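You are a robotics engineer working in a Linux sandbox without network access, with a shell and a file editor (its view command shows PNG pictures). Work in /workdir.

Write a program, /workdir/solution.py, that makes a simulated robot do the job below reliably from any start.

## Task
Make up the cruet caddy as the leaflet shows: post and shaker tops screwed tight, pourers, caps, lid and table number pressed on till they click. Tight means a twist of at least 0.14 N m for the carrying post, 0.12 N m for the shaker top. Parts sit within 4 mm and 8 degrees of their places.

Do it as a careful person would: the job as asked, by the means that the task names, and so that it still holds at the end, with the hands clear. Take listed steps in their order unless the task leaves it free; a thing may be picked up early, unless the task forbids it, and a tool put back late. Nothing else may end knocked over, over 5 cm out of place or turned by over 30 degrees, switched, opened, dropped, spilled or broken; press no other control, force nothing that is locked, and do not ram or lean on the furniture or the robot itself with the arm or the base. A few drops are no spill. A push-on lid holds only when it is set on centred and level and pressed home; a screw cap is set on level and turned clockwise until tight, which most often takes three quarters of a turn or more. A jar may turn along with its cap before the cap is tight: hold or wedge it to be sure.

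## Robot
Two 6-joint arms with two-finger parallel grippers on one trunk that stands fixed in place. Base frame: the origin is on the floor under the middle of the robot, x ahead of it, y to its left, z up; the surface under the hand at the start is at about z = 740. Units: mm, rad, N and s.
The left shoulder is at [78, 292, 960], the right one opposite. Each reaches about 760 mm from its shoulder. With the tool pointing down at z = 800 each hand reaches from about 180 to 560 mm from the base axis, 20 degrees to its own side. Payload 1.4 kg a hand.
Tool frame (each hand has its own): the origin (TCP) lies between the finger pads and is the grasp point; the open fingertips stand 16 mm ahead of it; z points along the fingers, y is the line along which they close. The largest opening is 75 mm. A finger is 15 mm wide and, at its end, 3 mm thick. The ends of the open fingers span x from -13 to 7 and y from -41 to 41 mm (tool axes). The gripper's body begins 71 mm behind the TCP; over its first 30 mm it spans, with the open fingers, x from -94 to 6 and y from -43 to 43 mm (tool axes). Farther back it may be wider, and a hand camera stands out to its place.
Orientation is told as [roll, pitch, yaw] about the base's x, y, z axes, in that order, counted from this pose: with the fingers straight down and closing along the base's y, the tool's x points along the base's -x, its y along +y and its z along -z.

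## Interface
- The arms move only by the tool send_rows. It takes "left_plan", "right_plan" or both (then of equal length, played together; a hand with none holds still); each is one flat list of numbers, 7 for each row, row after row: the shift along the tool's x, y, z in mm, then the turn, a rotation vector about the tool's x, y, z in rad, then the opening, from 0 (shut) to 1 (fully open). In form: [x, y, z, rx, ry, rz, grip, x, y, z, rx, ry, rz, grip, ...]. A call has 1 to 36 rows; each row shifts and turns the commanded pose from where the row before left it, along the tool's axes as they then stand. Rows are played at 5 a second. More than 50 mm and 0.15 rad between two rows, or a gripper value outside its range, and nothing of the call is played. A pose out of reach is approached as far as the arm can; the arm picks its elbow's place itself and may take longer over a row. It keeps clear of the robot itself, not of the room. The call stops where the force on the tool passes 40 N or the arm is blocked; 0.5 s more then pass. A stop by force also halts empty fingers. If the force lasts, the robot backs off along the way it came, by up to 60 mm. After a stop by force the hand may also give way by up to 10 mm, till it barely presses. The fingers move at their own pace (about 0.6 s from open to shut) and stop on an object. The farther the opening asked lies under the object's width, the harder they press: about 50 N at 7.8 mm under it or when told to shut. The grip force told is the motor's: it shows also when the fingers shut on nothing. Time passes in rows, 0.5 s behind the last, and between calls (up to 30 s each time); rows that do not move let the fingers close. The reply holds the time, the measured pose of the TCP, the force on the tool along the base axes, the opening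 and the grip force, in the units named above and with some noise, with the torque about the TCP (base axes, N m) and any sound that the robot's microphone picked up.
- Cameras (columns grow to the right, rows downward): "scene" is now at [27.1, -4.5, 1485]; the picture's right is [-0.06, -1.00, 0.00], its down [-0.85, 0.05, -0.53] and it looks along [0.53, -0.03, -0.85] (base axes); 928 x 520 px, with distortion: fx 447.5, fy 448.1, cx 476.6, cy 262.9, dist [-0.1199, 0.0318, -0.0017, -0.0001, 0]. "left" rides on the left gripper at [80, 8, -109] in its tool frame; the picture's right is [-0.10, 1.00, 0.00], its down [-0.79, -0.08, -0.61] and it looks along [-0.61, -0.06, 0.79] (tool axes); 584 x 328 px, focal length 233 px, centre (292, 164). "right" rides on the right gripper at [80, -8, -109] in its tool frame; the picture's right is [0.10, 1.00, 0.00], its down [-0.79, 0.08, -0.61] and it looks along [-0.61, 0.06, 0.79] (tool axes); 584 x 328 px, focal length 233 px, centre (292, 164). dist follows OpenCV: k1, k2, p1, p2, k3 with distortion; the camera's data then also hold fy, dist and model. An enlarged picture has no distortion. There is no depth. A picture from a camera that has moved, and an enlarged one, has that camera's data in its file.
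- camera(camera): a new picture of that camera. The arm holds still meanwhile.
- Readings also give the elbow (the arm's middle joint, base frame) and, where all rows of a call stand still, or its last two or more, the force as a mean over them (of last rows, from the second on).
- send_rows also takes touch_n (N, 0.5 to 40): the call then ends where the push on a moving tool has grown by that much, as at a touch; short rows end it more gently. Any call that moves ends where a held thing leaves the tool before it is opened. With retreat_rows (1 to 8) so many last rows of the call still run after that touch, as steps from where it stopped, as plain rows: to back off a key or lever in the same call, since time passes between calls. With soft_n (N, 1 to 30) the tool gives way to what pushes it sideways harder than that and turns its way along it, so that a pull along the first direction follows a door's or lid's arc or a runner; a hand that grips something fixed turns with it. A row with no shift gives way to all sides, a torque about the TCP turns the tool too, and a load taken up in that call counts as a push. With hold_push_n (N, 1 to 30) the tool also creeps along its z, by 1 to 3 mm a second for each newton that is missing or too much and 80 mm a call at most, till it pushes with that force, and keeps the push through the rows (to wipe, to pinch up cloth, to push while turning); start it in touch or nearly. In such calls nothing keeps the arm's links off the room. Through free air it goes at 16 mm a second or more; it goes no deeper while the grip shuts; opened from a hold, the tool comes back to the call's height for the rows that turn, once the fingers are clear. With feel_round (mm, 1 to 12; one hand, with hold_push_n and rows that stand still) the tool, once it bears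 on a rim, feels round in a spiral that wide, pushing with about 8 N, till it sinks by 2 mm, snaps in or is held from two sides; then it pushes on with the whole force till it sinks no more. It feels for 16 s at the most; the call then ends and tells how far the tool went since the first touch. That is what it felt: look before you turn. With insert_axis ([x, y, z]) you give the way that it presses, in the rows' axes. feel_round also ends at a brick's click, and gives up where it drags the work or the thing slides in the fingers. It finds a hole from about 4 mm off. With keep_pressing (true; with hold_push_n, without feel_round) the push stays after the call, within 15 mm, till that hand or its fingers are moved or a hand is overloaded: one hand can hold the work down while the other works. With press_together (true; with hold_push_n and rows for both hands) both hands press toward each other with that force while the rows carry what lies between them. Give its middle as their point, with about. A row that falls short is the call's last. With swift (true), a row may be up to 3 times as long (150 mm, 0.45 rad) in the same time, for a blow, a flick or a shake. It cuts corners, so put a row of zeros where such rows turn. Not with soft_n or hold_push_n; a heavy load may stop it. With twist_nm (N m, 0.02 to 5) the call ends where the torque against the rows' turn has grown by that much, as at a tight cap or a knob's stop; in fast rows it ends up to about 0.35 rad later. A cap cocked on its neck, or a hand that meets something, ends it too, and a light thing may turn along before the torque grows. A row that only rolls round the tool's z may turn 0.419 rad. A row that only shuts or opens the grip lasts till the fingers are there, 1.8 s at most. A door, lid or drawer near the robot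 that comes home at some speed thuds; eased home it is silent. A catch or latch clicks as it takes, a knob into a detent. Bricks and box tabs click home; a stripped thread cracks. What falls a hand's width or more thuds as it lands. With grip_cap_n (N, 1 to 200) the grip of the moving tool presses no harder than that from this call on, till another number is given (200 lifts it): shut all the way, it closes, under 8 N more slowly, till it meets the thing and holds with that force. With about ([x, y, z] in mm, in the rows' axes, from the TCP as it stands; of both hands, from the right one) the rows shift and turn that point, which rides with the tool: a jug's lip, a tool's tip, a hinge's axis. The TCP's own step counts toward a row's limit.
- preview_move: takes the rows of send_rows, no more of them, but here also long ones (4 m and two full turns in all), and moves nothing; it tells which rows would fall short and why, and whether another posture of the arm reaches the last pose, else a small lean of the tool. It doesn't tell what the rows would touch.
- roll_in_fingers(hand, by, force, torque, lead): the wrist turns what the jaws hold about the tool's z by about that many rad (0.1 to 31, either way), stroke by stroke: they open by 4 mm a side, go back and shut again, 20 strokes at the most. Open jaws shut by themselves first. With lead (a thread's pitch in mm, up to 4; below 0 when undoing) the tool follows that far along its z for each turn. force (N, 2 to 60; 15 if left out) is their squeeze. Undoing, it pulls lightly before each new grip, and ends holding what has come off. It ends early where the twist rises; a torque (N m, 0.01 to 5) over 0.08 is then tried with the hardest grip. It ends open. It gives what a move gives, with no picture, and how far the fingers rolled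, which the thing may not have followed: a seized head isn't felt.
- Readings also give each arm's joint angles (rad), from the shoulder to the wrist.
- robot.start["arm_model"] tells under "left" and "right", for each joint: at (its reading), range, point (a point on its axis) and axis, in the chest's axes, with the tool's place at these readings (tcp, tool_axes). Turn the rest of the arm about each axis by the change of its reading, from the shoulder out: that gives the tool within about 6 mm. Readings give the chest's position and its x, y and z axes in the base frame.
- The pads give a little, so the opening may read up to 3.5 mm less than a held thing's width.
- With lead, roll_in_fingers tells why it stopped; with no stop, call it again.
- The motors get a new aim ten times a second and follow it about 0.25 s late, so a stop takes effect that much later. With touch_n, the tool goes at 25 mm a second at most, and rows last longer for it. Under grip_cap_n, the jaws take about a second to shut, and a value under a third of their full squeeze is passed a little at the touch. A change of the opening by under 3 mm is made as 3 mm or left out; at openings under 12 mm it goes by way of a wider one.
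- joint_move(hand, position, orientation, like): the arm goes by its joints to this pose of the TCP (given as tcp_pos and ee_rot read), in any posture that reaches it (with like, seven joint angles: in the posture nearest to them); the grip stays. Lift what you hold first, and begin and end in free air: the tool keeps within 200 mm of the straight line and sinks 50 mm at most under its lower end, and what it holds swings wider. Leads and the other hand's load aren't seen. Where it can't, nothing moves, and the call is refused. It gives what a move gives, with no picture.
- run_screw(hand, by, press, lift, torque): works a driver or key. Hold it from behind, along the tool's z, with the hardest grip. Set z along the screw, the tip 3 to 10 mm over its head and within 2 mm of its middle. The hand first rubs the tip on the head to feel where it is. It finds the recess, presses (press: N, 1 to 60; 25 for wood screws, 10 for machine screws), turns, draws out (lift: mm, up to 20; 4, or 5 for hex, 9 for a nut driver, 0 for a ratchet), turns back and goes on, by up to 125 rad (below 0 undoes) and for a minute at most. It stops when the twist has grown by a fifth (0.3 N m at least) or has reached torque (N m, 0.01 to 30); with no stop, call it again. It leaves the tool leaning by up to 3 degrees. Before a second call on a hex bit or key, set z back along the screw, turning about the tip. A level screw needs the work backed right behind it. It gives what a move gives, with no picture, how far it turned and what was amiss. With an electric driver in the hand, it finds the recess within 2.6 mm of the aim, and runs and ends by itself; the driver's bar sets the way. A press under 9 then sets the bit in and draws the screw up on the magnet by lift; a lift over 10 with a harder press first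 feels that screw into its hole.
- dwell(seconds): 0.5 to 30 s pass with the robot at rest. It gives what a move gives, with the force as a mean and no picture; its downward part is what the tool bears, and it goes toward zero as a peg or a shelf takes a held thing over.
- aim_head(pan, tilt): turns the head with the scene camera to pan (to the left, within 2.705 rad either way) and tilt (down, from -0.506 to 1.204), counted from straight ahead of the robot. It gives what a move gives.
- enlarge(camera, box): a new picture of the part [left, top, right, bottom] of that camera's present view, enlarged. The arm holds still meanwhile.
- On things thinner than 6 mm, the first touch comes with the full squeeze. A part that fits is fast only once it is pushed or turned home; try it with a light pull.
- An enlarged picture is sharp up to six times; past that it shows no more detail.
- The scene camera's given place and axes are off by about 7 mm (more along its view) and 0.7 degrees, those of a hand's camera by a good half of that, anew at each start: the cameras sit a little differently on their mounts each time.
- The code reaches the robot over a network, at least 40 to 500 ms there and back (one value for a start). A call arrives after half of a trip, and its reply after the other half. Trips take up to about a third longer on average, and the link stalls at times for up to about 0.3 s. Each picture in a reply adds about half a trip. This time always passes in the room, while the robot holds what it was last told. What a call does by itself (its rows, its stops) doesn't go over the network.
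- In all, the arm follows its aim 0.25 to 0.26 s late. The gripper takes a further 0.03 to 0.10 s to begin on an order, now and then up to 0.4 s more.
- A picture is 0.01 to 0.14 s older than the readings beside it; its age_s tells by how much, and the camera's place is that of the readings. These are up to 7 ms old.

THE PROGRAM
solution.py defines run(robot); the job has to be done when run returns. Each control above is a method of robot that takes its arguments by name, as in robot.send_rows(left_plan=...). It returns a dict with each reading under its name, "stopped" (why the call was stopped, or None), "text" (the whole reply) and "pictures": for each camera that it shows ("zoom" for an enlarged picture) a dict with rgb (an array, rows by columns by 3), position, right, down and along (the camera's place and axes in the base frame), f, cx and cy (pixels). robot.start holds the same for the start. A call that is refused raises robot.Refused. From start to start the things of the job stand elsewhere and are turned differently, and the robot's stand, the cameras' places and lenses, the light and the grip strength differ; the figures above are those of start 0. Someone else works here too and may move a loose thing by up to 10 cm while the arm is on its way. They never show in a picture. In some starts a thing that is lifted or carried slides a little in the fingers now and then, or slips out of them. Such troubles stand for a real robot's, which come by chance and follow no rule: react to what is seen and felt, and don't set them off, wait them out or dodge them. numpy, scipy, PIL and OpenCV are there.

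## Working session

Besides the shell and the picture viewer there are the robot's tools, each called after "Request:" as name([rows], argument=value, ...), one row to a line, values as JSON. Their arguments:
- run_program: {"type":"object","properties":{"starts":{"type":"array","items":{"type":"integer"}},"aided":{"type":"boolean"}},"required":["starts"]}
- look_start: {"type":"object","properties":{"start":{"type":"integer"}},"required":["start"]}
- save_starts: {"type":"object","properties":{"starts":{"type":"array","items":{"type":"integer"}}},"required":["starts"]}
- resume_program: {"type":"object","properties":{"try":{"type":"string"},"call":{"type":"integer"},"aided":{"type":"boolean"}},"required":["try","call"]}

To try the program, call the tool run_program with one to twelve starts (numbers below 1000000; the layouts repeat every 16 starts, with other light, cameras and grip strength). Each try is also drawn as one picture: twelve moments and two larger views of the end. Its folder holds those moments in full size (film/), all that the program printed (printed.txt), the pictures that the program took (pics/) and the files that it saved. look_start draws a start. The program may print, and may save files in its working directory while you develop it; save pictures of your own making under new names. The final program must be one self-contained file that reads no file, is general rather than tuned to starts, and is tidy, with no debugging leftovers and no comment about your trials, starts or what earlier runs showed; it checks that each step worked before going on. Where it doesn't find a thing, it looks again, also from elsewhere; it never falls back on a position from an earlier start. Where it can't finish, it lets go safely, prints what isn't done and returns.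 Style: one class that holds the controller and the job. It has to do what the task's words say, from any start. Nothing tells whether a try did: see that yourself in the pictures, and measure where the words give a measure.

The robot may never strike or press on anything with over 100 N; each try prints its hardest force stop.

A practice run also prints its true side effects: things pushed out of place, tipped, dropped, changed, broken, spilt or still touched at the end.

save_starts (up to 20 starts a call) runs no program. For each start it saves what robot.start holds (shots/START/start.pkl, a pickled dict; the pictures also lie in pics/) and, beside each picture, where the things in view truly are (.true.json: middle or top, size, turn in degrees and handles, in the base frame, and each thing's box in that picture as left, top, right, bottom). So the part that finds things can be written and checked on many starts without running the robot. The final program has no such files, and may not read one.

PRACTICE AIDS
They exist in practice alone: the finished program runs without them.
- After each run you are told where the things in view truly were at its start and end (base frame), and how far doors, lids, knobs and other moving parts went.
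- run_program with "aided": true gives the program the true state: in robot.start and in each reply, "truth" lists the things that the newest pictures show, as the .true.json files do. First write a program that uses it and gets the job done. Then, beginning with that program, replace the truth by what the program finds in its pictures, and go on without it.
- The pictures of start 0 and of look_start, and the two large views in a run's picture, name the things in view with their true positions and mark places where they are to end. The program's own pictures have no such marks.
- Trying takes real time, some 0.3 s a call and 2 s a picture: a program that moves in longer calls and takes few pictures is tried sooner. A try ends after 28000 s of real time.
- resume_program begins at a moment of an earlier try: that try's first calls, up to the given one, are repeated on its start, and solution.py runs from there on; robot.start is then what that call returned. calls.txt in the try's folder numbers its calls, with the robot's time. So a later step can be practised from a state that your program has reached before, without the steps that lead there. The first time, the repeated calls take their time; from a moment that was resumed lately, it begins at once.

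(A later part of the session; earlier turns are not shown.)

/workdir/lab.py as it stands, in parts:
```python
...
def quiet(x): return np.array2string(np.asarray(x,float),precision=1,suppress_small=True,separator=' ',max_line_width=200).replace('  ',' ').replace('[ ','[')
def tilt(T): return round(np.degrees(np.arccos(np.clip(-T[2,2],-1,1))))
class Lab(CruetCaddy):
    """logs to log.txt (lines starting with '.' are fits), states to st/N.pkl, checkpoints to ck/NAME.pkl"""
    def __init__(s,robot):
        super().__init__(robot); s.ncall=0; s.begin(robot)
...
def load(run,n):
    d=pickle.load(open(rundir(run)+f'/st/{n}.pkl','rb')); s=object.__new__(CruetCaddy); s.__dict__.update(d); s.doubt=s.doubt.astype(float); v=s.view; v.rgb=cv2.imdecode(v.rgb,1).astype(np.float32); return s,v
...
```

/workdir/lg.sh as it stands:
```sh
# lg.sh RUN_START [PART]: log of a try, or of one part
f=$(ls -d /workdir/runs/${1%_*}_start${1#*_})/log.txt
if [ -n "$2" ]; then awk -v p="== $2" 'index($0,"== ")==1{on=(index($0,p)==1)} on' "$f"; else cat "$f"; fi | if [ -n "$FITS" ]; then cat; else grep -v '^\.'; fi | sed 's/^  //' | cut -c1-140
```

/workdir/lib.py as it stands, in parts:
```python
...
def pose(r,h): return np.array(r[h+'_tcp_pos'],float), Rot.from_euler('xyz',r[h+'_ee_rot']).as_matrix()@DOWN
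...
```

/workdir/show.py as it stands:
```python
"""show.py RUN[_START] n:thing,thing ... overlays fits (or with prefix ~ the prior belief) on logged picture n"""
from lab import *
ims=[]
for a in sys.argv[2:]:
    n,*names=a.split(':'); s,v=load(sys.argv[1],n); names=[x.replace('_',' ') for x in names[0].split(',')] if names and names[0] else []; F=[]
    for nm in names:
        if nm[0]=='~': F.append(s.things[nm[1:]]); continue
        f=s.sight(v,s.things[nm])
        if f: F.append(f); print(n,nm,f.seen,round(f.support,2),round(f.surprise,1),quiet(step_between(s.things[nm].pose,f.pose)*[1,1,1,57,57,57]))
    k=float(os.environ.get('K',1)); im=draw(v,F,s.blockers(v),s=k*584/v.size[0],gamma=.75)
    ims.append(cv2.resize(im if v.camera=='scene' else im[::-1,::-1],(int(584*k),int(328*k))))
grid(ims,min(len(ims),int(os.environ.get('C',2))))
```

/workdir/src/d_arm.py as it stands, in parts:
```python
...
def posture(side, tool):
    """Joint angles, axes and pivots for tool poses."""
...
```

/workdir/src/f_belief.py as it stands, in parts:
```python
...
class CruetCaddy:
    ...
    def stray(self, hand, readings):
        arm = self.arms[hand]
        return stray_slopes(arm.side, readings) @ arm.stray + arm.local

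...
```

```bash
cd /workdir && FITS=1 ./lg.sh 038_35 | sed -n '22,75p' | cut -c1-110
```

```text
. #29 l left fingers: n63 sup 0.98 sur 4 size - d[-5.1 -1.5 2.4 0.1 0.4 -0.2]
. #31 l block: n314 sup 0.97 sur 1 size 0 d[11.  1.8 0.9 -1.2 -1.4 1.9]
. #33 l block: n287 sup 0.93 sur 1 size 0 d[-1.3 -2.2 1.1 -0.7 0.1 -0.2]
. #35 l block: n338 sup 0.91 sur 0 size 0 d[-1.4 1. -1.3 0.3 0.3 -0. ]
. #37 l block: n274 sup 0.96 sur 0 size 0 d[0.3 -0.2 -0.5 0.1 -0.  0.1]
. #39 l block: n316 sup 0.93 sur 1 size 0 d[-0.2 -1.1 -0.5 -0.3 0.2 0. ]
. #41 r right fingers: n64 sup 0.94 sur 3 size - d[1.6 2.5 4.9 -0.1 0.1 0.2]
. #43 r block: n337 sup 0.89 sur 1 size 0 d[8.3 4.8 -1.9 -0.5 -1.3 1.5]
. #45 r block: n267 sup 0.92 sur 3 size 0 d[6.4 -0.7 6.9 -0.6 0.  0. ]
. #47 r block: n305 sup 0.93 sur 1 size 0 d[0.8 2.9 1.5 0.2 0.1 0.2]
. #49 r block: n309 sup 0.94 sur 1 size 0 d[-1.3 -0. -0.4 0. -0.  0.1]
. #51 r block: n282 sup 0.94 sur 4 size 0 d[2. -0.8 0.9 0.1 -0.1 -0.2]
. #54 r block: n225 sup 0.94 sur 0 size 0 d[1.2 0.8 0.1 -0. -0.1 -0.1]
. #54 r menu: n104 sup 0.91 sur 2 size 0 d[-0.2 0.3 0.2 -0. -0.1 0.2]
. #54 r oil: n74 sup 0.82 sur 1 size 0 d[-0.6 0.4 -0.2 0. -0.  0.1]
. #54 r vinegar: n52 sup 0.72 sur 0 size 0 d[-0.1 0.4 -0.1 0.  0.  0. ]
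. #55 r napkins: n216 sup 0.85 sur 13 size - d[-1.4 -2.5 -2.8 0.3 -0.2 -3.3]
#55 scan right: found ['napkins'] missing []
== post #56 clock 114 real 267
. #64 s leaflet: n310 sup 0.81 sur 6 size 1 d[1.7 0.3 -1.3 0.  0.1 -0. ]
. #65 s post: n175 sup 0.81 sur 0 size 1 d[0.5 -0.2 -0.6 -0.1 -0.1 0. ]
#65 move post cost 1.9 left place  from[423.5 -203. ] tilt 48 z120
. #67 l stand: n31 sup 0.99 sur 2 size 0 d[-1.5 -1.6 2.3 -0.3 0.1 0. ]
. #68 l post: n161 sup 0.81 sur 1 size 0 d[-0.4 0.5 0.8 -0.1 0. -0. ]
. #70 l post: n188 sup 0.79 sur 15 size 0 d[-0.6 -0.2 1.  0.  0.  0. ]
#77 grip w26.4
. #79 l post: n155 sup 0.78 sur 1 size 0 d[1.4 -1.  0.1 -0.3 -0.4 -0. ]
#79 move post cost 0.0 left place  
. #81 l block: n42 sup 0.93 sur 1 size 0 d[1.5 0.4 0.6 0. -0.2 0. ]
. #82 l block: n49 sup 0.94 sur 0 size 0 d[0.1 0. -0.  0. -0.  0. ]
. #82 l post: n155 sup 0.79 sur 1 size 1 d[1.8 -0.4 -0.1 -0.1 -0.7 0. ]
. #83 s block: n287 sup 0.89 sur 1 size 0 d[-0.4 -0.3 0.8 -0.  0.  0. ]
. #83 s post: n138 sup 0.86 sur 1 size 0 d[-1.6 0.2 0.4 0.1 0.3 0. ]
#91 l NOT SEEN block n68 sup 0.34 sur 1
#92 l NOT SEEN block n75 sup 0.32 sur 2
. #92 l post: n134 sup 0.54 sur 3 size 3 d[-8.5 1.8 2.3 0.6 3.  0. ]
. #93 s block: n262 sup 0.90 sur 9 size 0 d[-0. -0.3 1. -0. -0.  0. ]
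. #93 s post: n130 sup 0.65 sur 5 size 0 d[0.1 -0.4 -0. -0.5 -0.8 0.1]
#103 lowered left 13.4 F[-3.6, 0.2, 23.6] off[1.9 7.8 11.4] 4deg tilt 53
#105 pressed 6: peak 23.4 went[14.9 -2.7 11. ]
#113 l NOT SEEN block n42 sup 0.44 sur 5
#114 l NOT SEEN block n46 sup 0.30 sur 3
. #114 l post: n129 sup 0.55 sur 6 size 3 d[-7.7 1.1 4.1 0.4 2.7 -0.2]
. #115 s block: n244 sup 0.90 sur 3 size 0 d[1.1 -0.7 0.7 0. -0.  0. ]
. #115 s post: n125 sup 0.66 sur 6 size 0 d[-1.  0.5 -0.5 -0.3 -0.4 0.1]
#125 lowered left 13.1 F[-6.5, 2.1, 29.4] off[1.9 5.8 11.1] 2deg tilt 54
#127 pressed 6: peak 22.0 went[16.2 -1.5 11.8]
#135 l NOT SEEN block n48 sup 0.45 sur 15
#136 l NOT SEEN block n46 sup 0.36 sur 5
. #136 l post: n125 sup 0.56 sur 7 size 3 d[-9.5 1.4 4.2 0.4 2.9 -0. ]
. #137 s block: n238 sup 0.90 sur 2 size 0 d[1.1 -0.5 0.6 -0. -0.  0.1]
. #137 s post: n118 sup 0.62 sur 2 size 0 d[0.1 -0.4 -0.3 -0.4 -0.5 0.1]
#148 lowered left 14.1 F[-5.6, 1.2, 28.8] off[0.9 6.7 12. ] 4deg tilt 58
#150 pressed 6: peak 22.6 went[19. -1.6 14. ]
```

```bash
cd /workdir && K=1.3 C=2 ./py show.py 038_35 81:~block,~post 91:~block,~post 92:~block,~post 93:~block,~post 114:~block,~post 115:~block,~post && ls tmp/a.png
```

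```text
tmp/a.png
```

View /workdir/tmp/a.png

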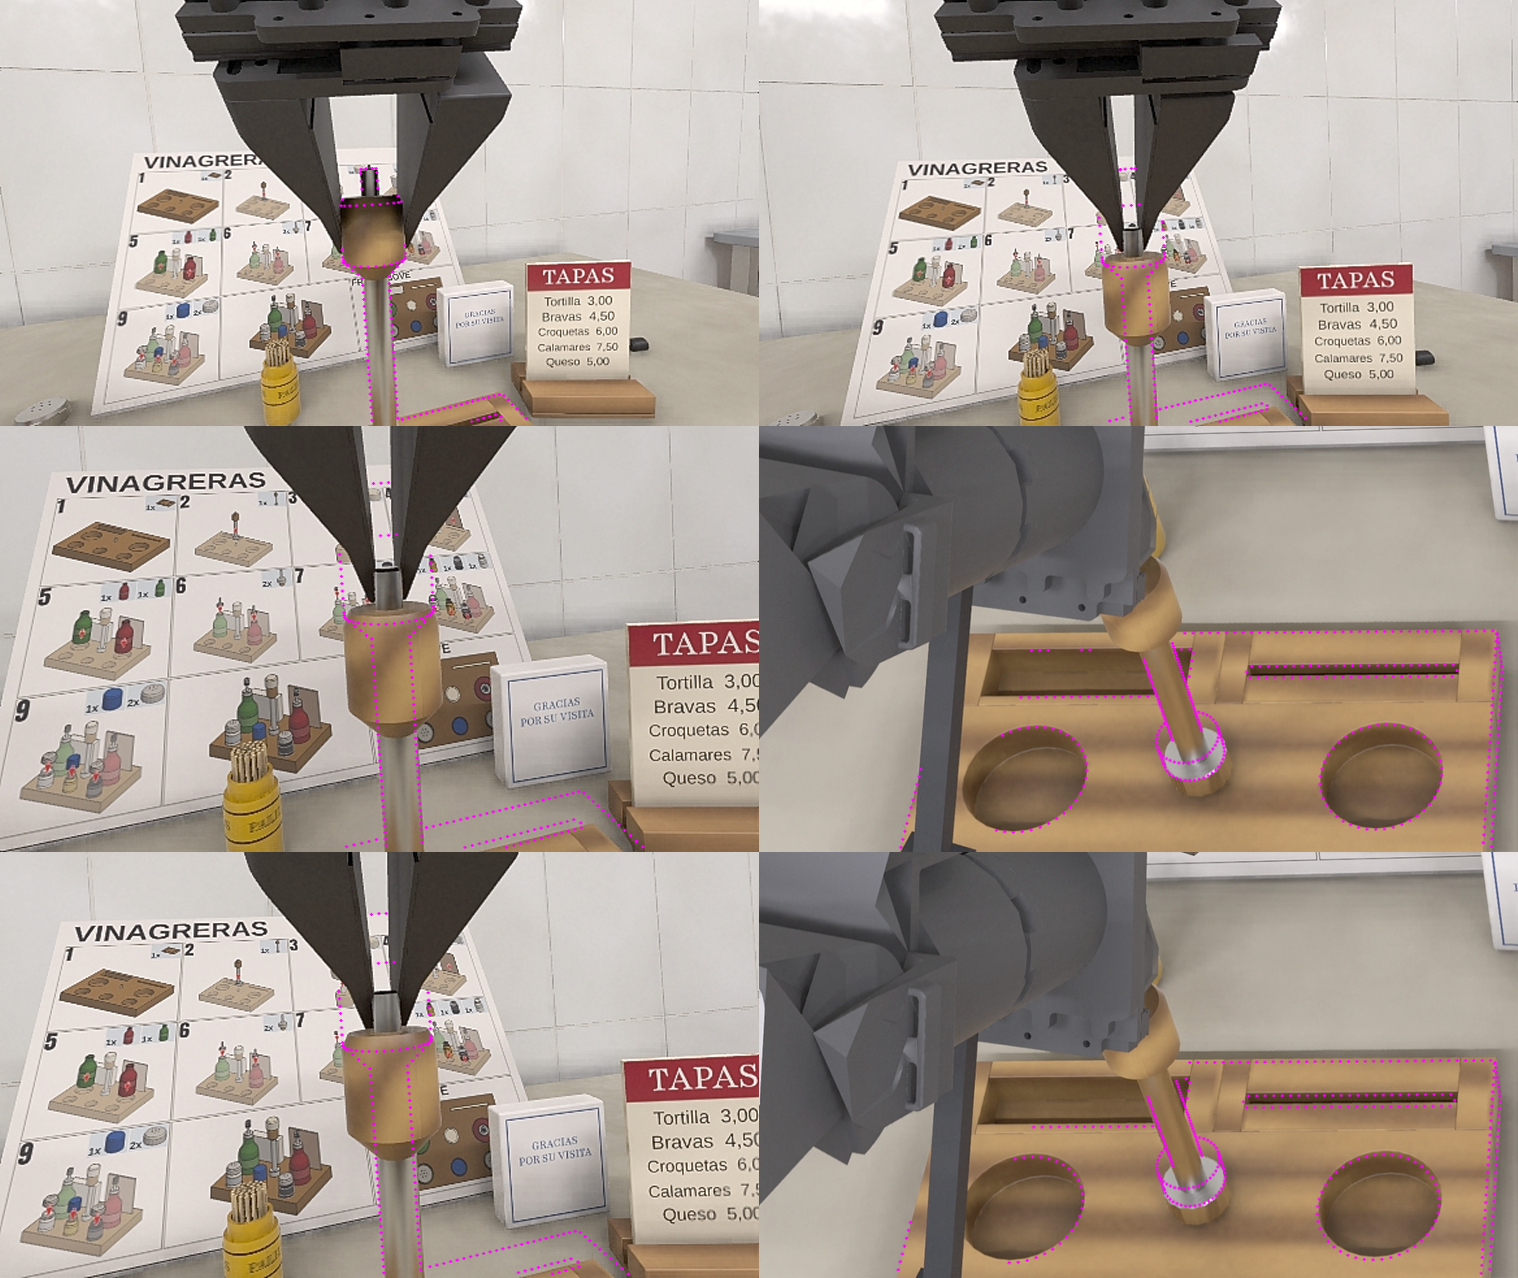

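```bash
cd /workdir && FITS=1 ./lg.sh 038_39 menu | sed -n '1,40p' | cut -c1-110; K=1.3 C=2 ./py show.py 038_39 305:~block,~menu 306:~block,~menu 307:~block,~menu 307:block,menu 375:~block,~menu 376:~block,~menu; ls runs/038_start39/st | sort -n | awk '$1+0>295 && $1+0<380' | tr '\n' ' '
```

```text
== menu #281 clock 434 real 465
. #289 s menu: n277 sup 0.94 sur 1 size 1 d[1. -0.4 -1.3 0.2 0.1 0. ]
#289 move menu cost 3.7 right place  from[580.3 -389.9] tilt 16 z102
. #291 r block: n205 sup 0.59 sur 2 size 0 d[1.5 -0.3 -0.1 0.1 -0.2 0.2]
. #291 r stand: n150 sup 0.95 sur 1 size 0 d[0.1 -0.4 0.5 -0.1 -0. -0.1]
. #292 r menu: n182 sup 0.87 sur 2 size 0 d[-0.4 0.1 -0.4 -0.1 0.2 -0.1]
. #294 r menu: n292 sup 0.86 sur 11 size 0 d[-0.2 -2.1 0.1 -0.2 0.1 -0.1]
#296 grip w2.9
. #298 r menu: n216 sup 0.83 sur 11 size 0 d[-3.8 0.4 -0.3 0.3 1.7 0.3]
#298 move menu cost 2.4 right place  
. #300 r block: n156 sup 0.94 sur 2 size 0 d[0.6 0.8 1.4 0.1 0.1 -0.1]
. #301 r block: n160 sup 0.96 sur 1 size 0 d[0.3 -0.  0.3 0.1 -0.  0. ]
. #301 r menu: n214 sup 0.85 sur 1 size 1 d[0.2 -0.3 0.1 -0.2 0.  0. ]
. #302 s block: n118 sup 0.91 sur 1 size 0 d[-0.3 0.3 0.3 -0.  0.  0.1]
. #302 s menu: n173 sup 0.78 sur 12 size 0 d[-0.8 1. -0.1 0.3 0.7 -0.1]
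. #305 r block: n166 sup 0.85 sur 16 size 0 d[-0.  1.6 -0.3 0.1 0. -0.1]
. #306 r block: n172 sup 0.90 sur 5 size 0 d[0. 0.6 0.3 0.1 0.1 0. ]
. #306 r menu: n214 sup 0.83 sur 0 size 0.5 d[0.1 -0.4 -0.2 -0.2 0.  0. ]
. #307 s block: n110 sup 0.90 sur 1 size 0 d[-0.5 0.1 0.5 -0.  0.  0. ]
. #307 s menu: n173 sup 0.78 sur 13 size 0 d[-1.1 0.  0.9 0.4 0.3 -0.3]
#319 lowered left 16.9 F[-2.5, -0.6, 7.3] off[-0.5 -0.5 14.9] 0deg tilt 16
#321 pressed 6: peak 9.2 went[1.6 -1.2 1.6]
. #326 r block: n168 sup 0.91 sur 0 size 0 d[-0.7 0.  0.1 0.  0.  0.1]
. #327 r block: n171 sup 0.91 sur 0 size 0 d[0. 0.1 0.1 0. 0. 0.1]
. #327 r menu: n214 sup 0.81 sur 1 size 0.5 d[0.1 -0.1 -0. -0.1 -0.  0.1]
. #328 s block: n110 sup 0.90 sur 1 size 0 d[-0.  0.1 0.6 -0. -0. -0.1]
. #328 s menu: n179 sup 0.80 sur 7 size 0 d[-1.1 0.8 0.7 0.3 0.4 -0.1]
#343 lowered left 16.3 F[3.4, -1.3, 11.7] off[-1.8 0. 14.3] 1deg tilt 16
#345 pressed 6: peak 12.8 went[0.6 1. 1.5]
. #349 r block: n155 sup 0.94 sur 1 size 0 d[0.6 -0.5 0.4 -0.  0. -0.1]
. #350 r block: n155 sup 0.96 sur 0 size 0 d[-0. -0.  0.2 0.  0. -0. ]
. #350 r menu: n214 sup 0.74 sur 2 size 0.5 d[0.2 -0.8 -0.1 -0.5 -0.1 0.1]
. #351 s block: n114 sup 0.88 sur 1 size 0 d[-0.6 0.3 0.5 -0.  0.  0.1]
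. #351 s menu: n179 sup 0.87 sur 30 size 0 d[-1.7 0.9 0.1 0.3 0.9 -0. ]
#366 lowered left 14.9 F[1.3, -0.9, 10.5] off[0.5 -0.2 12.9] 0deg tilt 16
#368 pressed 6: peak 11.0 went[0.4 -0.6 1.7]
. #373 r block: n154 sup 0.95 sur 1 size 0 d[-0.4 1.2 -0.2 0.  0.1 0.1]
. #374 r block: n157 sup 0.95 sur 0 size 0 d[-0.1 0. -0.  0.  0.1 0. ]
. #374 r menu: n214 sup 0.74 sur 1 size 0.5 d[0.2 0.1 0.  0. -0.1 0.2]
. #375 s block: n109 sup 0.92 sur 3 size 0 d[-0.3 -0.6 0.8 -0. -0. -0.1]
307 block 110 0.89 1.1 [-0.5 0.1 0.5 -0.  0.  0. ]
307 menu 175 0.78 11.6 [-1. -0.  1.  0.3 0.2 -0.2]
298.pkl 300.pkl 301.pkl 302.pkl 305.pkl 306.pkl 307.pkl 326.pkl 327.pkl 328.pkl 349.pkl 350.pkl 351.pkl 373.pkl 374.pkl 375.pkl Traceback (most recent call last):
  File "/workdir/show.py", line 5, in <module>
    n,*names=a.split(':'); s,v=load(sys.argv[1],n); names=[x.replace('_',' ') for x in names[0].split(',')] if names and names[0] else []; F=[]
                               ~~~~^^^^^^^^^^^^^^^
  File "/workdir/lab.py", line 83, in load
    d=pickle.load(open(rundir(run)+f'/st/{n}.pkl','rb')); s=object.__new__(CruetCaddy); s.__dict__.update(d); s.doubt=s.doubt.astype(float); v=s.view; v.rgb=cv2.imdecode(v.rgb,1).astype(np.float32); return s,v
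                  ~~~~^^^^^^^^^^^^^^^^^^^^^^^^^^^^^^^^^
FileNotFoundError: [Errno 2] No such file or directory: '/workdir/runs/038_start39/st/376.pkl'
```

```bash
cd /workdir && K=1.3 C=2 ./py show.py 038_39 305:~block,~menu 306:~block,~menu 307:~block,~menu 307:block,menu 374:~block,~menu 375:~block,~menu; ls tmp/a.png
```

```text
307 block 110 0.89 1.1 [-0.5 0.1 0.5 -0.  0.  0. ]
307 menu 175 0.78 11.6 [-1. -0.  1.  0.3 0.2 -0.2]
tmp/a.png
```

View /workdir/tmp/a.png

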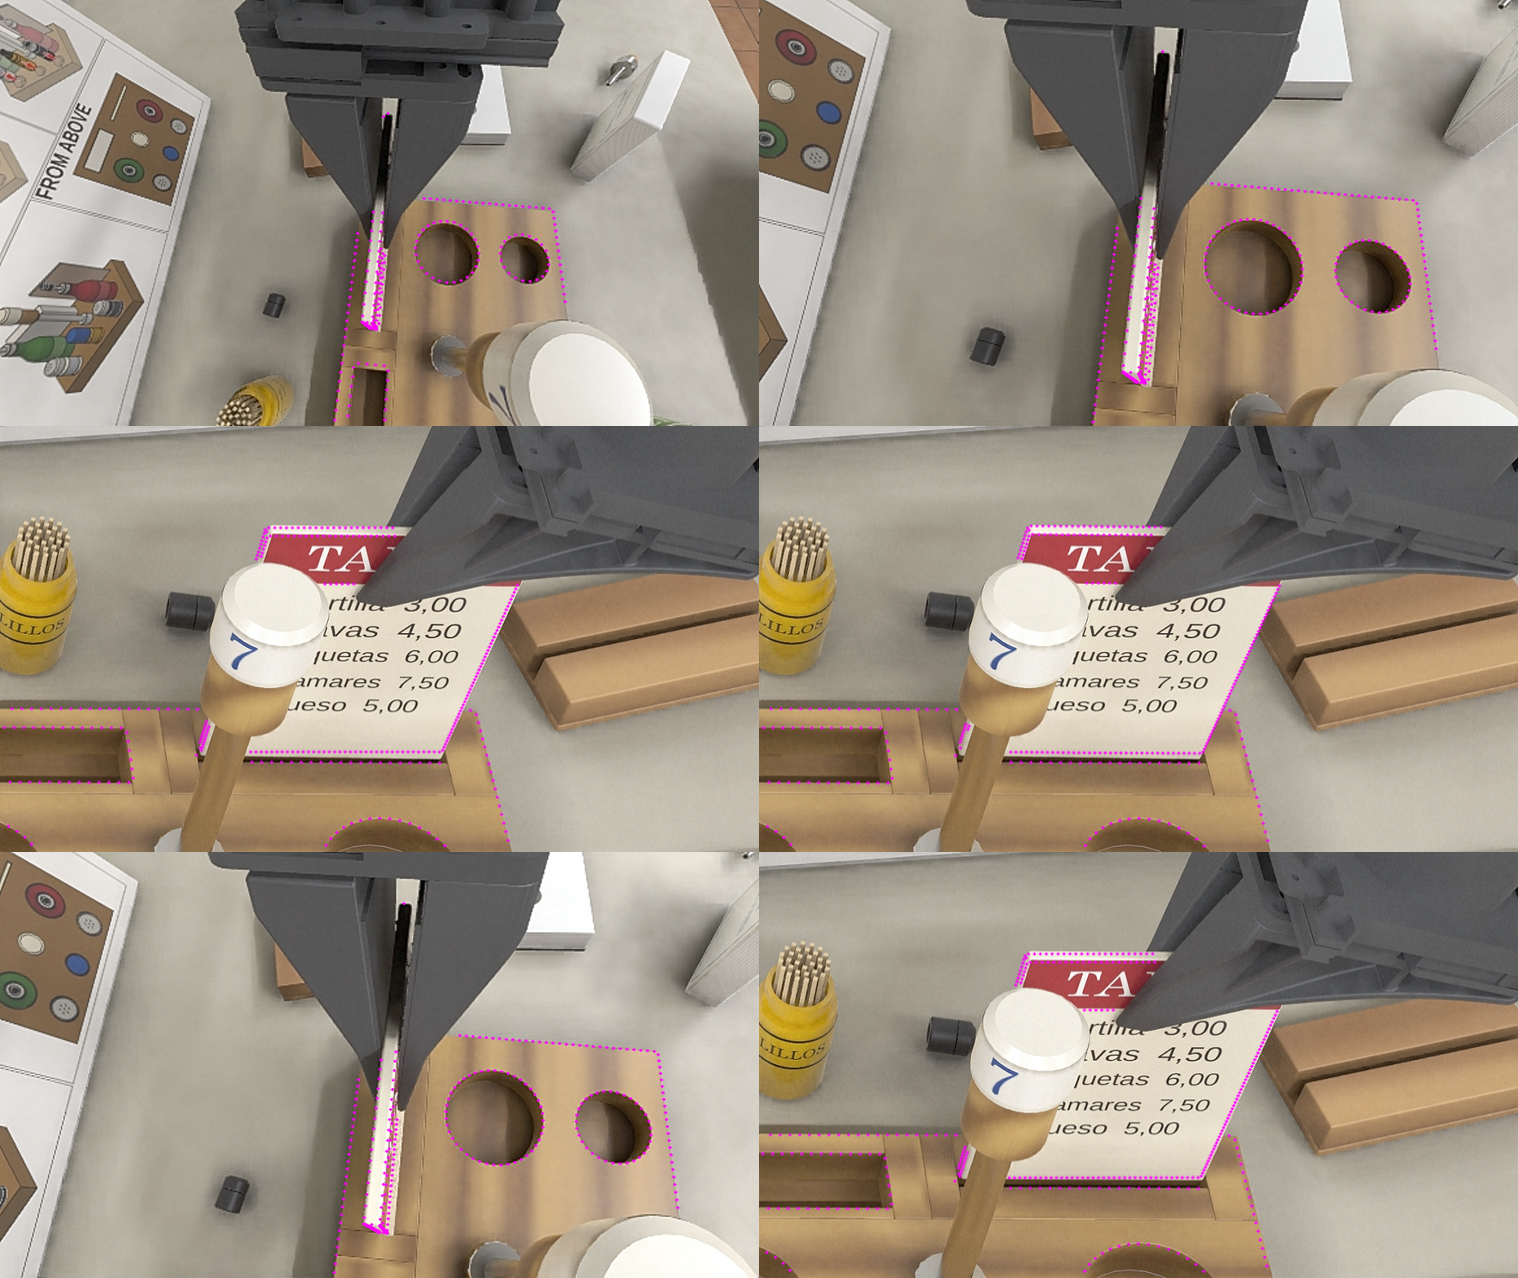

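```bash
cd /workdir && FITS=1 ./lg.sh 038_39 napkins | sed -n '1,26p' | cut -c1-110;  FITS=1 ./lg.sh 038_35 napkins | sed -n '1,26p' | cut -c1-110; FITS=1 ./lg.sh 038_33 napkins | sed -n '1,26p' | cut -c1-110
```

```text
== napkins #1099 clock 1110 real 931
. #1107 s napkins: n243 sup 0.83 sur 6 size 1 d[1. -1.2 -3.6 0.1 0. -0.1]
#1107 move napkins cost 2.6 right place  from[310.2 -390.3] tilt 15 z64
. #1109 r block: n168 sup 0.94 sur 3 size 0 d[-2.  2.3 -0.9 0.1 0.2 0.1]
. #1109 r stand: n143 sup 0.93 sur 3 size 0 d[-0.7 -0.7 -0.4 0.1 0. -0.1]
. #1110 r napkins: n257 sup 0.87 sur 12 size 0 d[1.5 -0.2 -1.6 0.2 -0.3 0.4]
. #1112 r napkins: n225 sup 0.86 sur 3 size 0 d[-0.2 1. -0.6 0.2 -0.  0. ]
#1116 grip w20.4
. #1118 r napkins: n165 sup 0.84 sur 5 size 0 d[1.5 2.6 -0.9 1.5 -0.8 -0.5]
#1118 move napkins cost 2.7 right place  
#1120 r NOT SEEN block n145 sup 0.23 sur 9
#1121 r NOT SEEN block n134 sup 0.20 sur 3
. #1121 r napkins: n149 sup 0.86 sur 4 size 1 d[0.1 -1.5 0.4 -1.8 0.1 0. ]
. #1122 s block: n124 sup 0.83 sur 5 size 0 d[0.  0.7 0.3 -0.  0.  0.2]
#1122 s NOT SEEN napkins n262 sup 0.20 sur 1
. #1125 r block: n151 sup 0.95 sur 3 size 0 d[1.5 0.8 0.4 0. -0.1 -0.2]
. #1126 r block: n134 sup 0.94 sur 0 size 0 d[0. -0. 0. 0. 0. -0.]
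. #1126 r napkins: n138 sup 0.85 sur 1 size 0.5 d[0.  0.4 -0.1 0. -0.  0. ]
. #1127 s block: n137 sup 0.83 sur 1 size 0 d[-0.2 0.1 0.1 -0.  0.  0.1]
#1127 s NOT SEEN napkins n181 sup 0.49 sur 10
#1140 lowered left 16.5 F[4.6, 1.8, 9.0] off[1.2 -0.4 14.5] 0deg tilt 15
#1142 pressed 6: peak 6.7 went[0.2 0.3 0.9]
. #1148 r block: n156 sup 0.93 sur 1 size 0 d[0.8 0.6 0.3 0. -0.  0.1]
. #1149 r block: n136 sup 0.94 sur 0 size 0 d[0.1 0.1 0.1 -0. -0.  0. ]
. #1149 r napkins: n165 sup 0.86 sur 0 size 0.5 d[0.1 -0.3 0. -0.2 -0.  0. ]
. #1150 s block: n129 sup 0.82 sur 2 size 0 d[-0.4 -0.5 -0.1 0.  0. -0. ]
== napkins #973 clock 1010 real 863
. #981 s napkins: n353 sup 0.91 sur 4 size 1 d[-2.4 -0.5 0.8 -0.1 -0. -0.4]
#981 move napkins cost 7.1 left place  from[636.7 50.4] tilt 61 z67
. #983 l stand: n46 sup 0.94 sur 1 size 0 d[-0.7 -0.3 2.1 -0.2 0.1 -0.1]
. #984 l napkins: n230 sup 0.85 sur 9 size 0 d[1.2 -1.4 0.5 -0.1 -0.6 0.4]
. #986 l napkins: n139 sup 0.93 sur 7 size 0 d[-1.3 -0.3 -0.5 -0.1 0.1 0. ]
#991 grip w20.5
. #993 l napkins: n72 sup 0.85 sur 10 size 0 d[0.6 -4.7 -0.3 -1.6 -0.1 -0.2]
#993 move napkins cost 1.5 left place  
. #995 l block: n153 sup 0.96 sur 4 size 0 d[-3.1 0.1 1.1 0.  0.3 -0.3]
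. #996 l block: n156 sup 0.97 sur 0 size 0 d[-0.2 -0. -0.1 0.  0. -0. ]
. #996 l napkins: n104 sup 0.87 sur 2 size 1 d[0.2 -0.9 -0.8 0.2 -0.1 0.1]
. #997 s block: n102 sup 0.84 sur 0 size 0 d[0.4 -0.2 -0.2 -0.  0.  0.1]
#997 s NOT SEEN napkins n271 sup 0.71 sur 50
. #1001 l block: n228 sup 0.94 sur 2 size 0 d[0.1 1.1 0.2 0. 0. 0.1]
. #1002 l block: n213 sup 0.95 sur 1 size 0 d[0.  0.3 0.1 -0. -0.  0. ]
. #1002 l napkins: n106 sup 0.85 sur 1 size 0.5 d[0. -0.3 -0.4 0.2 -0.  0. ]
. #1003 s block: n117 sup 0.88 sur 0 size 0 d[0.  0. -0.2 -0.  0.  0. ]
#1003 s NOT SEEN napkins n272 sup 0.68 sur 60
#1017 lowered left 16.2 F[-0.2, 0.4, 4.3] off[2.1 -0.5 14.2] 1deg tilt 60
#1019 pressed 6: peak 7.7 went[1.1 -1.1 0.3]
. #1023 l block: n235 sup 0.94 sur 0 size 0 d[-0.3 -0.4 0.3 -0.  0. -0.1]
. #1024 l block: n225 sup 0.94 sur 0 size 0 d[-0. -0.1 0.  0.  0. -0. ]
. #1024 l napkins: n105 sup 0.84 sur 1 size 0.5 d[0.1 -0.4 -0.4 -0.1 -0.1 0. ]
. #1025 s block: n96 sup 0.85 sur 0 size 0 d[0.1 0.3 -0. -0. -0.  0.1]
#1025 s NOT SEEN napkins n287 sup 0.55 sur 81
== napkins #288 clock 450 real 441
. #294 s holder: n284 sup 0.66 sur 7 size 12 d[18.3 -6.2 -2.5 -0.2 -0.4 -17.6]
#294 s MOVED holder [16.3 -5.3 -0.  -0.1 -0.3 -17.6]
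. #295 s napkins: n228 sup 0.80 sur 12 size 1 d[2.5 -3.2 -4.7 -0.3 0.  0. ]
#295 move napkins cost 4.1 right place  from[404. -448.9] tilt 15 z64
. #297 r block: n61 sup 0.92 sur 1 size 0 d[0.8 -0.6 -1.3 -0.1 0.1 -0.1]
. #297 r stand: n144 sup 0.93 sur 1 size 0 d[-0.9 0. -0.1 0.1 -0. -0.1]
. #298 r napkins: n196 sup 0.90 sur 11 size 0 d[0.7 -0.2 -1.2 0.1 -0.4 0.6]
. #300 r napkins: n299 sup 0.93 sur 3 size 0 d[0.9 0.1 -0.4 -0.1 -0.3 0. ]
#302 grip w20.3
. #304 r napkins: n170 sup 0.84 sur 7 size 0 d[3. -0.7 -1.3 -0.2 -1. -0.2]
#304 move napkins cost 4.0 right place  
. #307 r block: n103 sup 0.94 sur 6 size 0 d[3.  0.1 1.2 -0.1 -0.2 -0. ]
. #308 r block: n99 sup 0.97 sur 0 size 0 d[0.1 -0.1 0.3 -0.  0. -0. ]
. #308 r napkins: n188 sup 0.83 sur 6 size 4 d[0.8 1.6 -6.  1.3 -0.2 -0.2]
. #309 s block: n123 sup 0.89 sur 3 size 0 d[-0.2 -0.2 -0.5 -0.  0.  0.2]
#309 s NOT SEEN napkins n187 sup 0.60 sur 57
. #312 r block: n146 sup 0.91 sur 6 size 0 d[-1.4 0.4 -0.2 0. -0.  0.1]
. #313 r block: n122 sup 0.93 sur 1 size 0 d[-0.1 0.1 -0.1 -0. -0.  0.1]
. #313 r napkins: n208 sup 0.87 sur 2 size 0.5 d[0.2 -0. -0.1 0. -0.1 -0.3]
. #314 s block: n116 sup 0.83 sur 2 size 0 d[-0.3 -0.3 0.4 0. -0.  0.1]
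#314 s NOT SEEN napkins n193 sup 0.36 sur 3
#327 lowered left 14.9 F[6.1, 3.6, 7.2] off[0.6 1.7 13. ] 6deg tilt 14
#330 pressed 6: peak 13.9 went[0.6 -1.3 1. ]
. #335 r block: n145 sup 0.92 sur 2 size 0 d[0.3 -1.2 -0.4 0. -0. -0.2]
. #336 r block: n117 sup 0.93 sur 0 size 0 d[0.1 -0.  0.  0. -0. -0. ]
```

```bash
cd /workdir && K=1.3 C=2 ./py show.py 038_39 1112:napkins 1118:napkins 1120:~block,~napkins 1122:~block,~napkins 1126:~block,~napkins 1127:~block,~napkins; cp tmp/a.png tmp/b.png; K=1.3 C=2 ./py show.py 038_35 986:napkins 993:napkins 1002:~block,~napkins 1003:~block,~napkins; ls tmp/a.png
```

```text
1112 napkins 225 0.86 3.1 [-0.2 1. -0.4 0.3 -0.1 0. ]
1118 napkins 164 0.84 4.6 [1.5 2.5 -0.8 1.5 -0.7 -0.5]
986 napkins 139 0.92 6.7 [-1.3 -0.3 -0.5 -0.1 0.1 0. ]
993 napkins 72 0.85 9.7 [0.6 -4.7 -0.3 -1.6 -0.1 -0.2]
tmp/a.png
```

View /workdir/tmp/b.png

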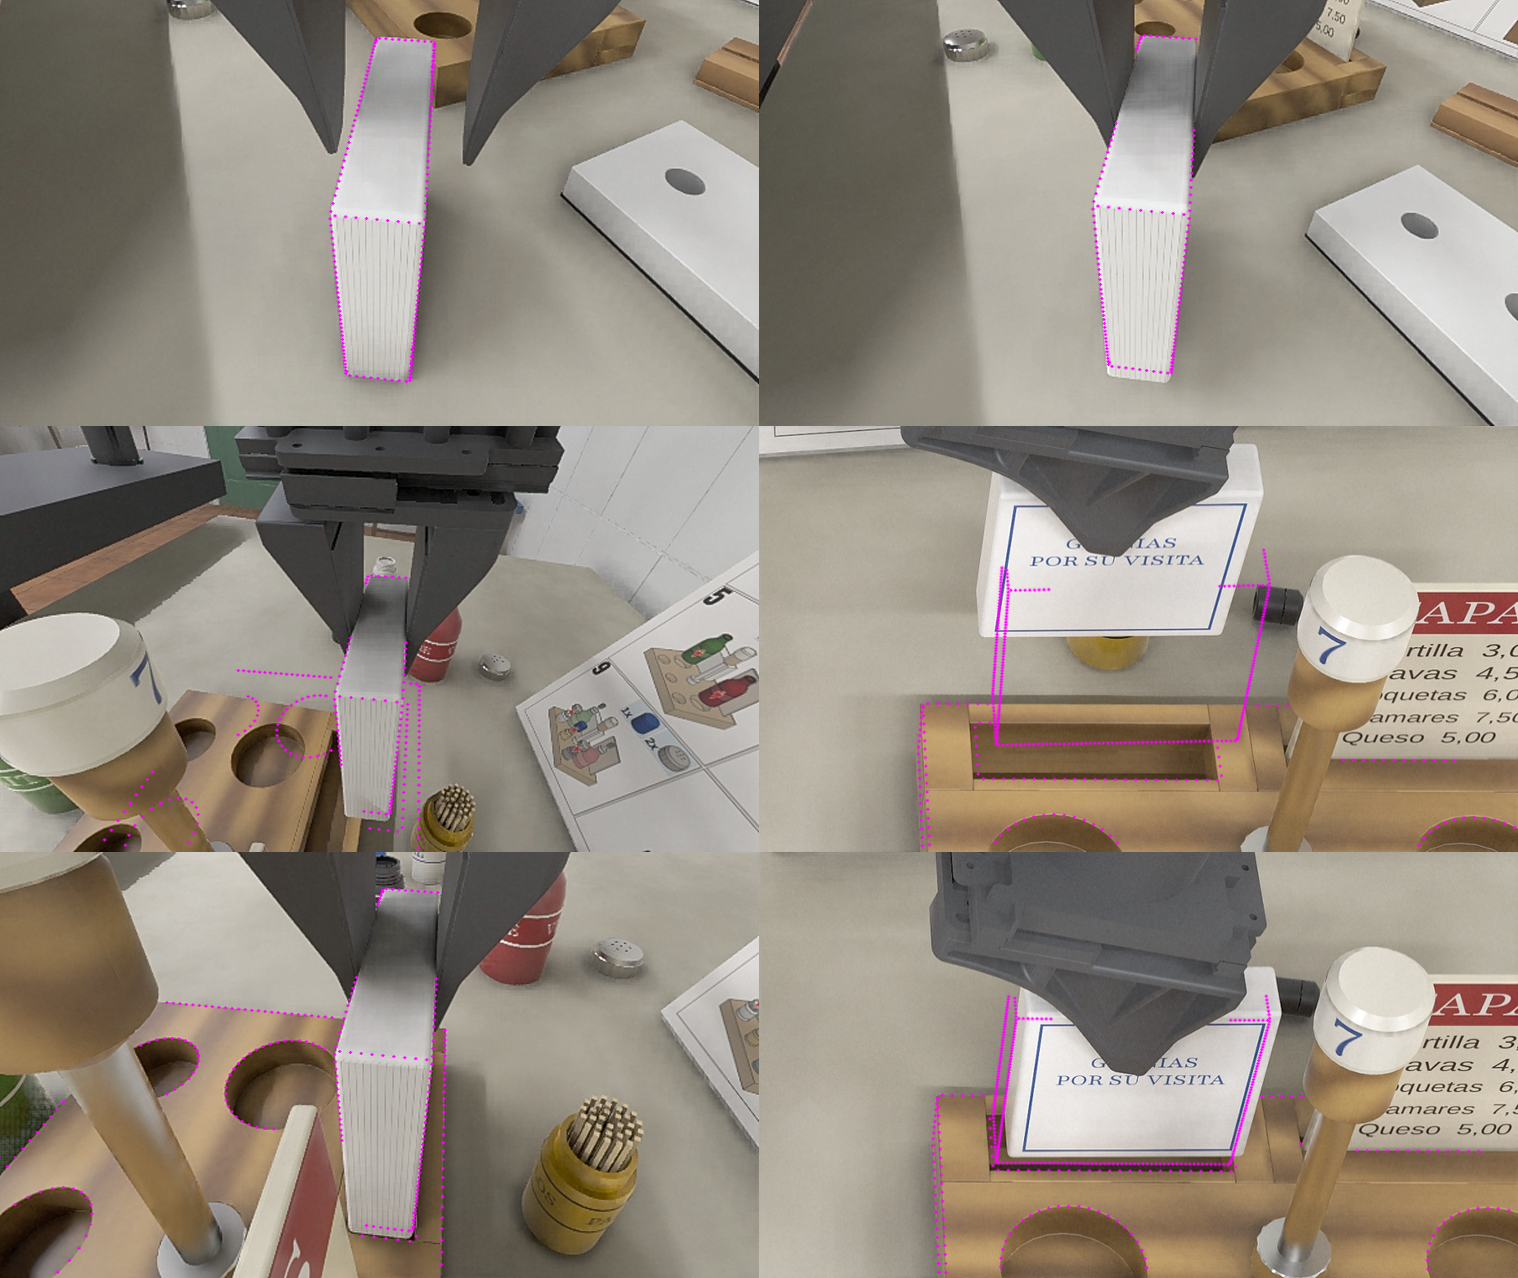

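View /workdir/tmp/a.png

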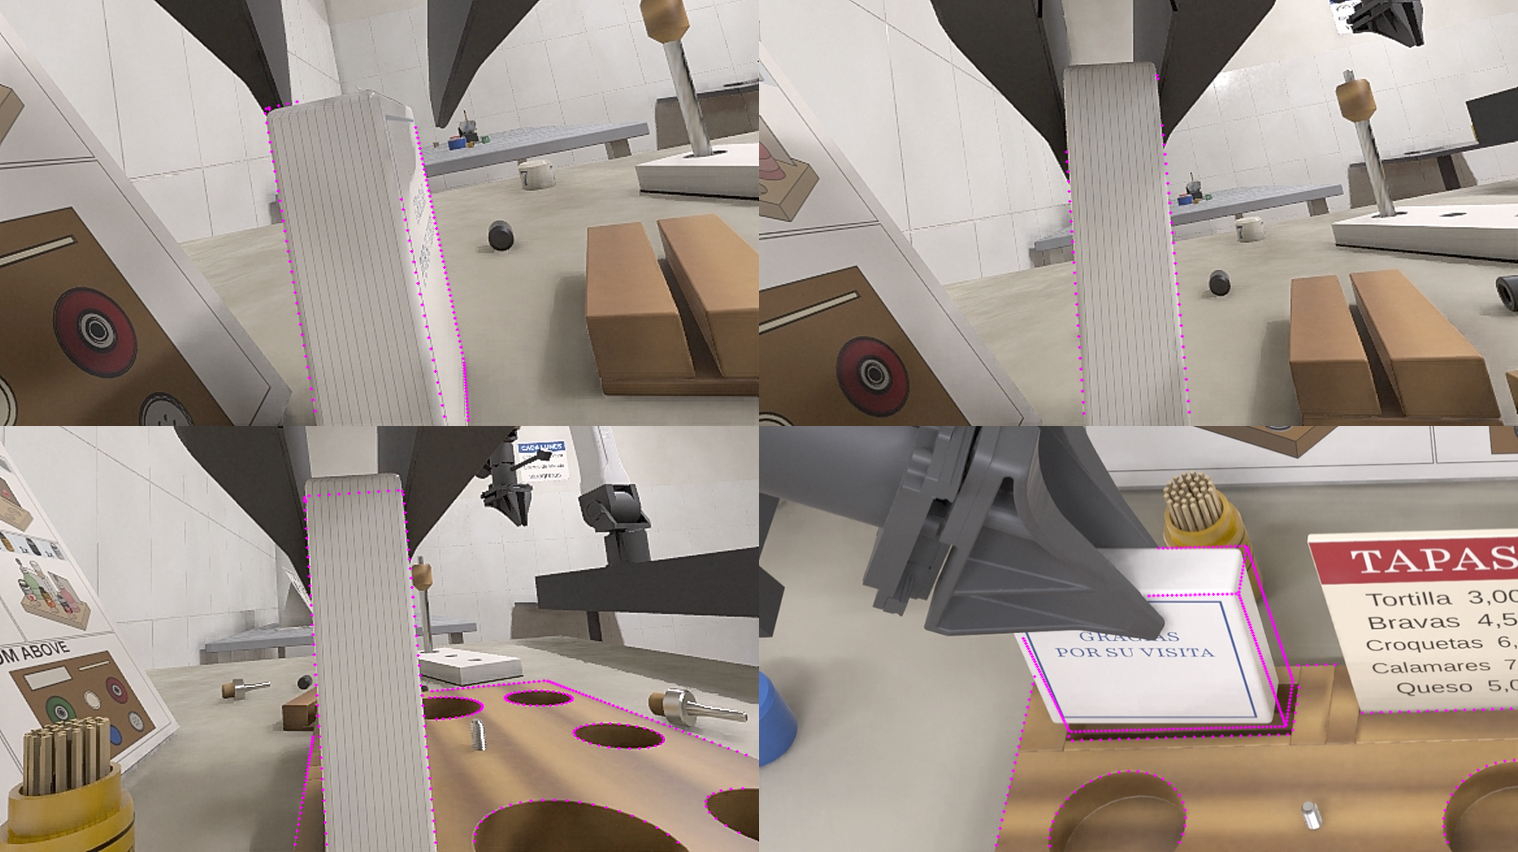

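```bash
cd /workdir && sed -n '1117,1128p' runs/038_start39/calls.txt | cut -c1-200; cat > tmp/q.py <<'E'
from lab import *
for n in (1118,1120,1121,1122,1125,1126):
    s,v=load('038_39',n); a=s.arms['right']
    print(n,quiet(a.reading[:3,3]),quiet(a.aim[:3,3]),quiet(s.stray('right',a.reading)*[1,1,1,57,57,57]),quiet(posture(-1,a.reading).angles*57.3),quiet(s.things['napkins'].pose[:3,3]), [x['centre'] for x in s.truth if 'napkin' in x['name']])
E
./py tmp/q.py
```

```text
1117 1129.5 s send_rows
1118 1129.6 s enlarge
1119 1141.2 s send_rows
1120 1141.3 s camera
1121 1141.5 s enlarge
1122 1141.9 s enlarge
1123 1143.7 s send_rows
1124 1145.5 s send_rows
1125 1145.6 s camera
1126 1145.8 s enlarge
1127 1145.9 s enlarge
1128 1146.9 s send_rows
1118 [317.9 -392.5 834.9] [316.3 -392.2 835.8] [-5.5 2.  4.9 -1.3 -4.7 2.3] [19.8 12.8 123.9 44.8 104.5 76.9] [312.6 -390.1 767.2] [[317.0, -399.0, 810.0]]
1120 [524. -140.7 862.6] [522.2 -141.2 863.9] [-3.2 11.8 1.5 1.9 -4.1 2.4] [-19.5 68.8 23.1 89.5 102.3 67.8] [518.4 -128.5 790.8] [[546.0, -128.0, 868.0]]
1121 [525.2 -140.2 867.6] [522.2 -141.2 863.9] [-3.2 11.8 1.7 1.9 -4.1 2.4] [-19.5 68.2 23.1 89.4 102.3 67.8] [520.5 -127.7 795.9] [[549.0, -127.0, 874.0]]
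1122 [525.2 -140.2 867.6] [522.2 -141.2 863.9] [-3.2 11.8 1.7 1.9 -4.1 2.4] [-19.5 68.2 23.1 89.4 102.3 67.8] [520.6 -129.2 796.4] [[544.0, -129.0, 864.0]]
1125 [529.2 -138.4 843.9] [527.5 -139.6 842.7] [-3.5 11.3 2.3 1.8 -4.3 2.4] [-19.  63.3 38.1 77.5 103.9 67.7] [525.9 -125.2 773.3] [[526.0, -135.0, 818.0]]
1126 [529.2 -138.4 843.9] [527.5 -139.6 842.7] [-5. 10.8 1.8 1.7 -4.2 2.5] [-19.  63.3 38.1 77.5 103.9 67.7] [524.3 -125.8 772.8] [[526.0, -135.0, 818.0]]
```

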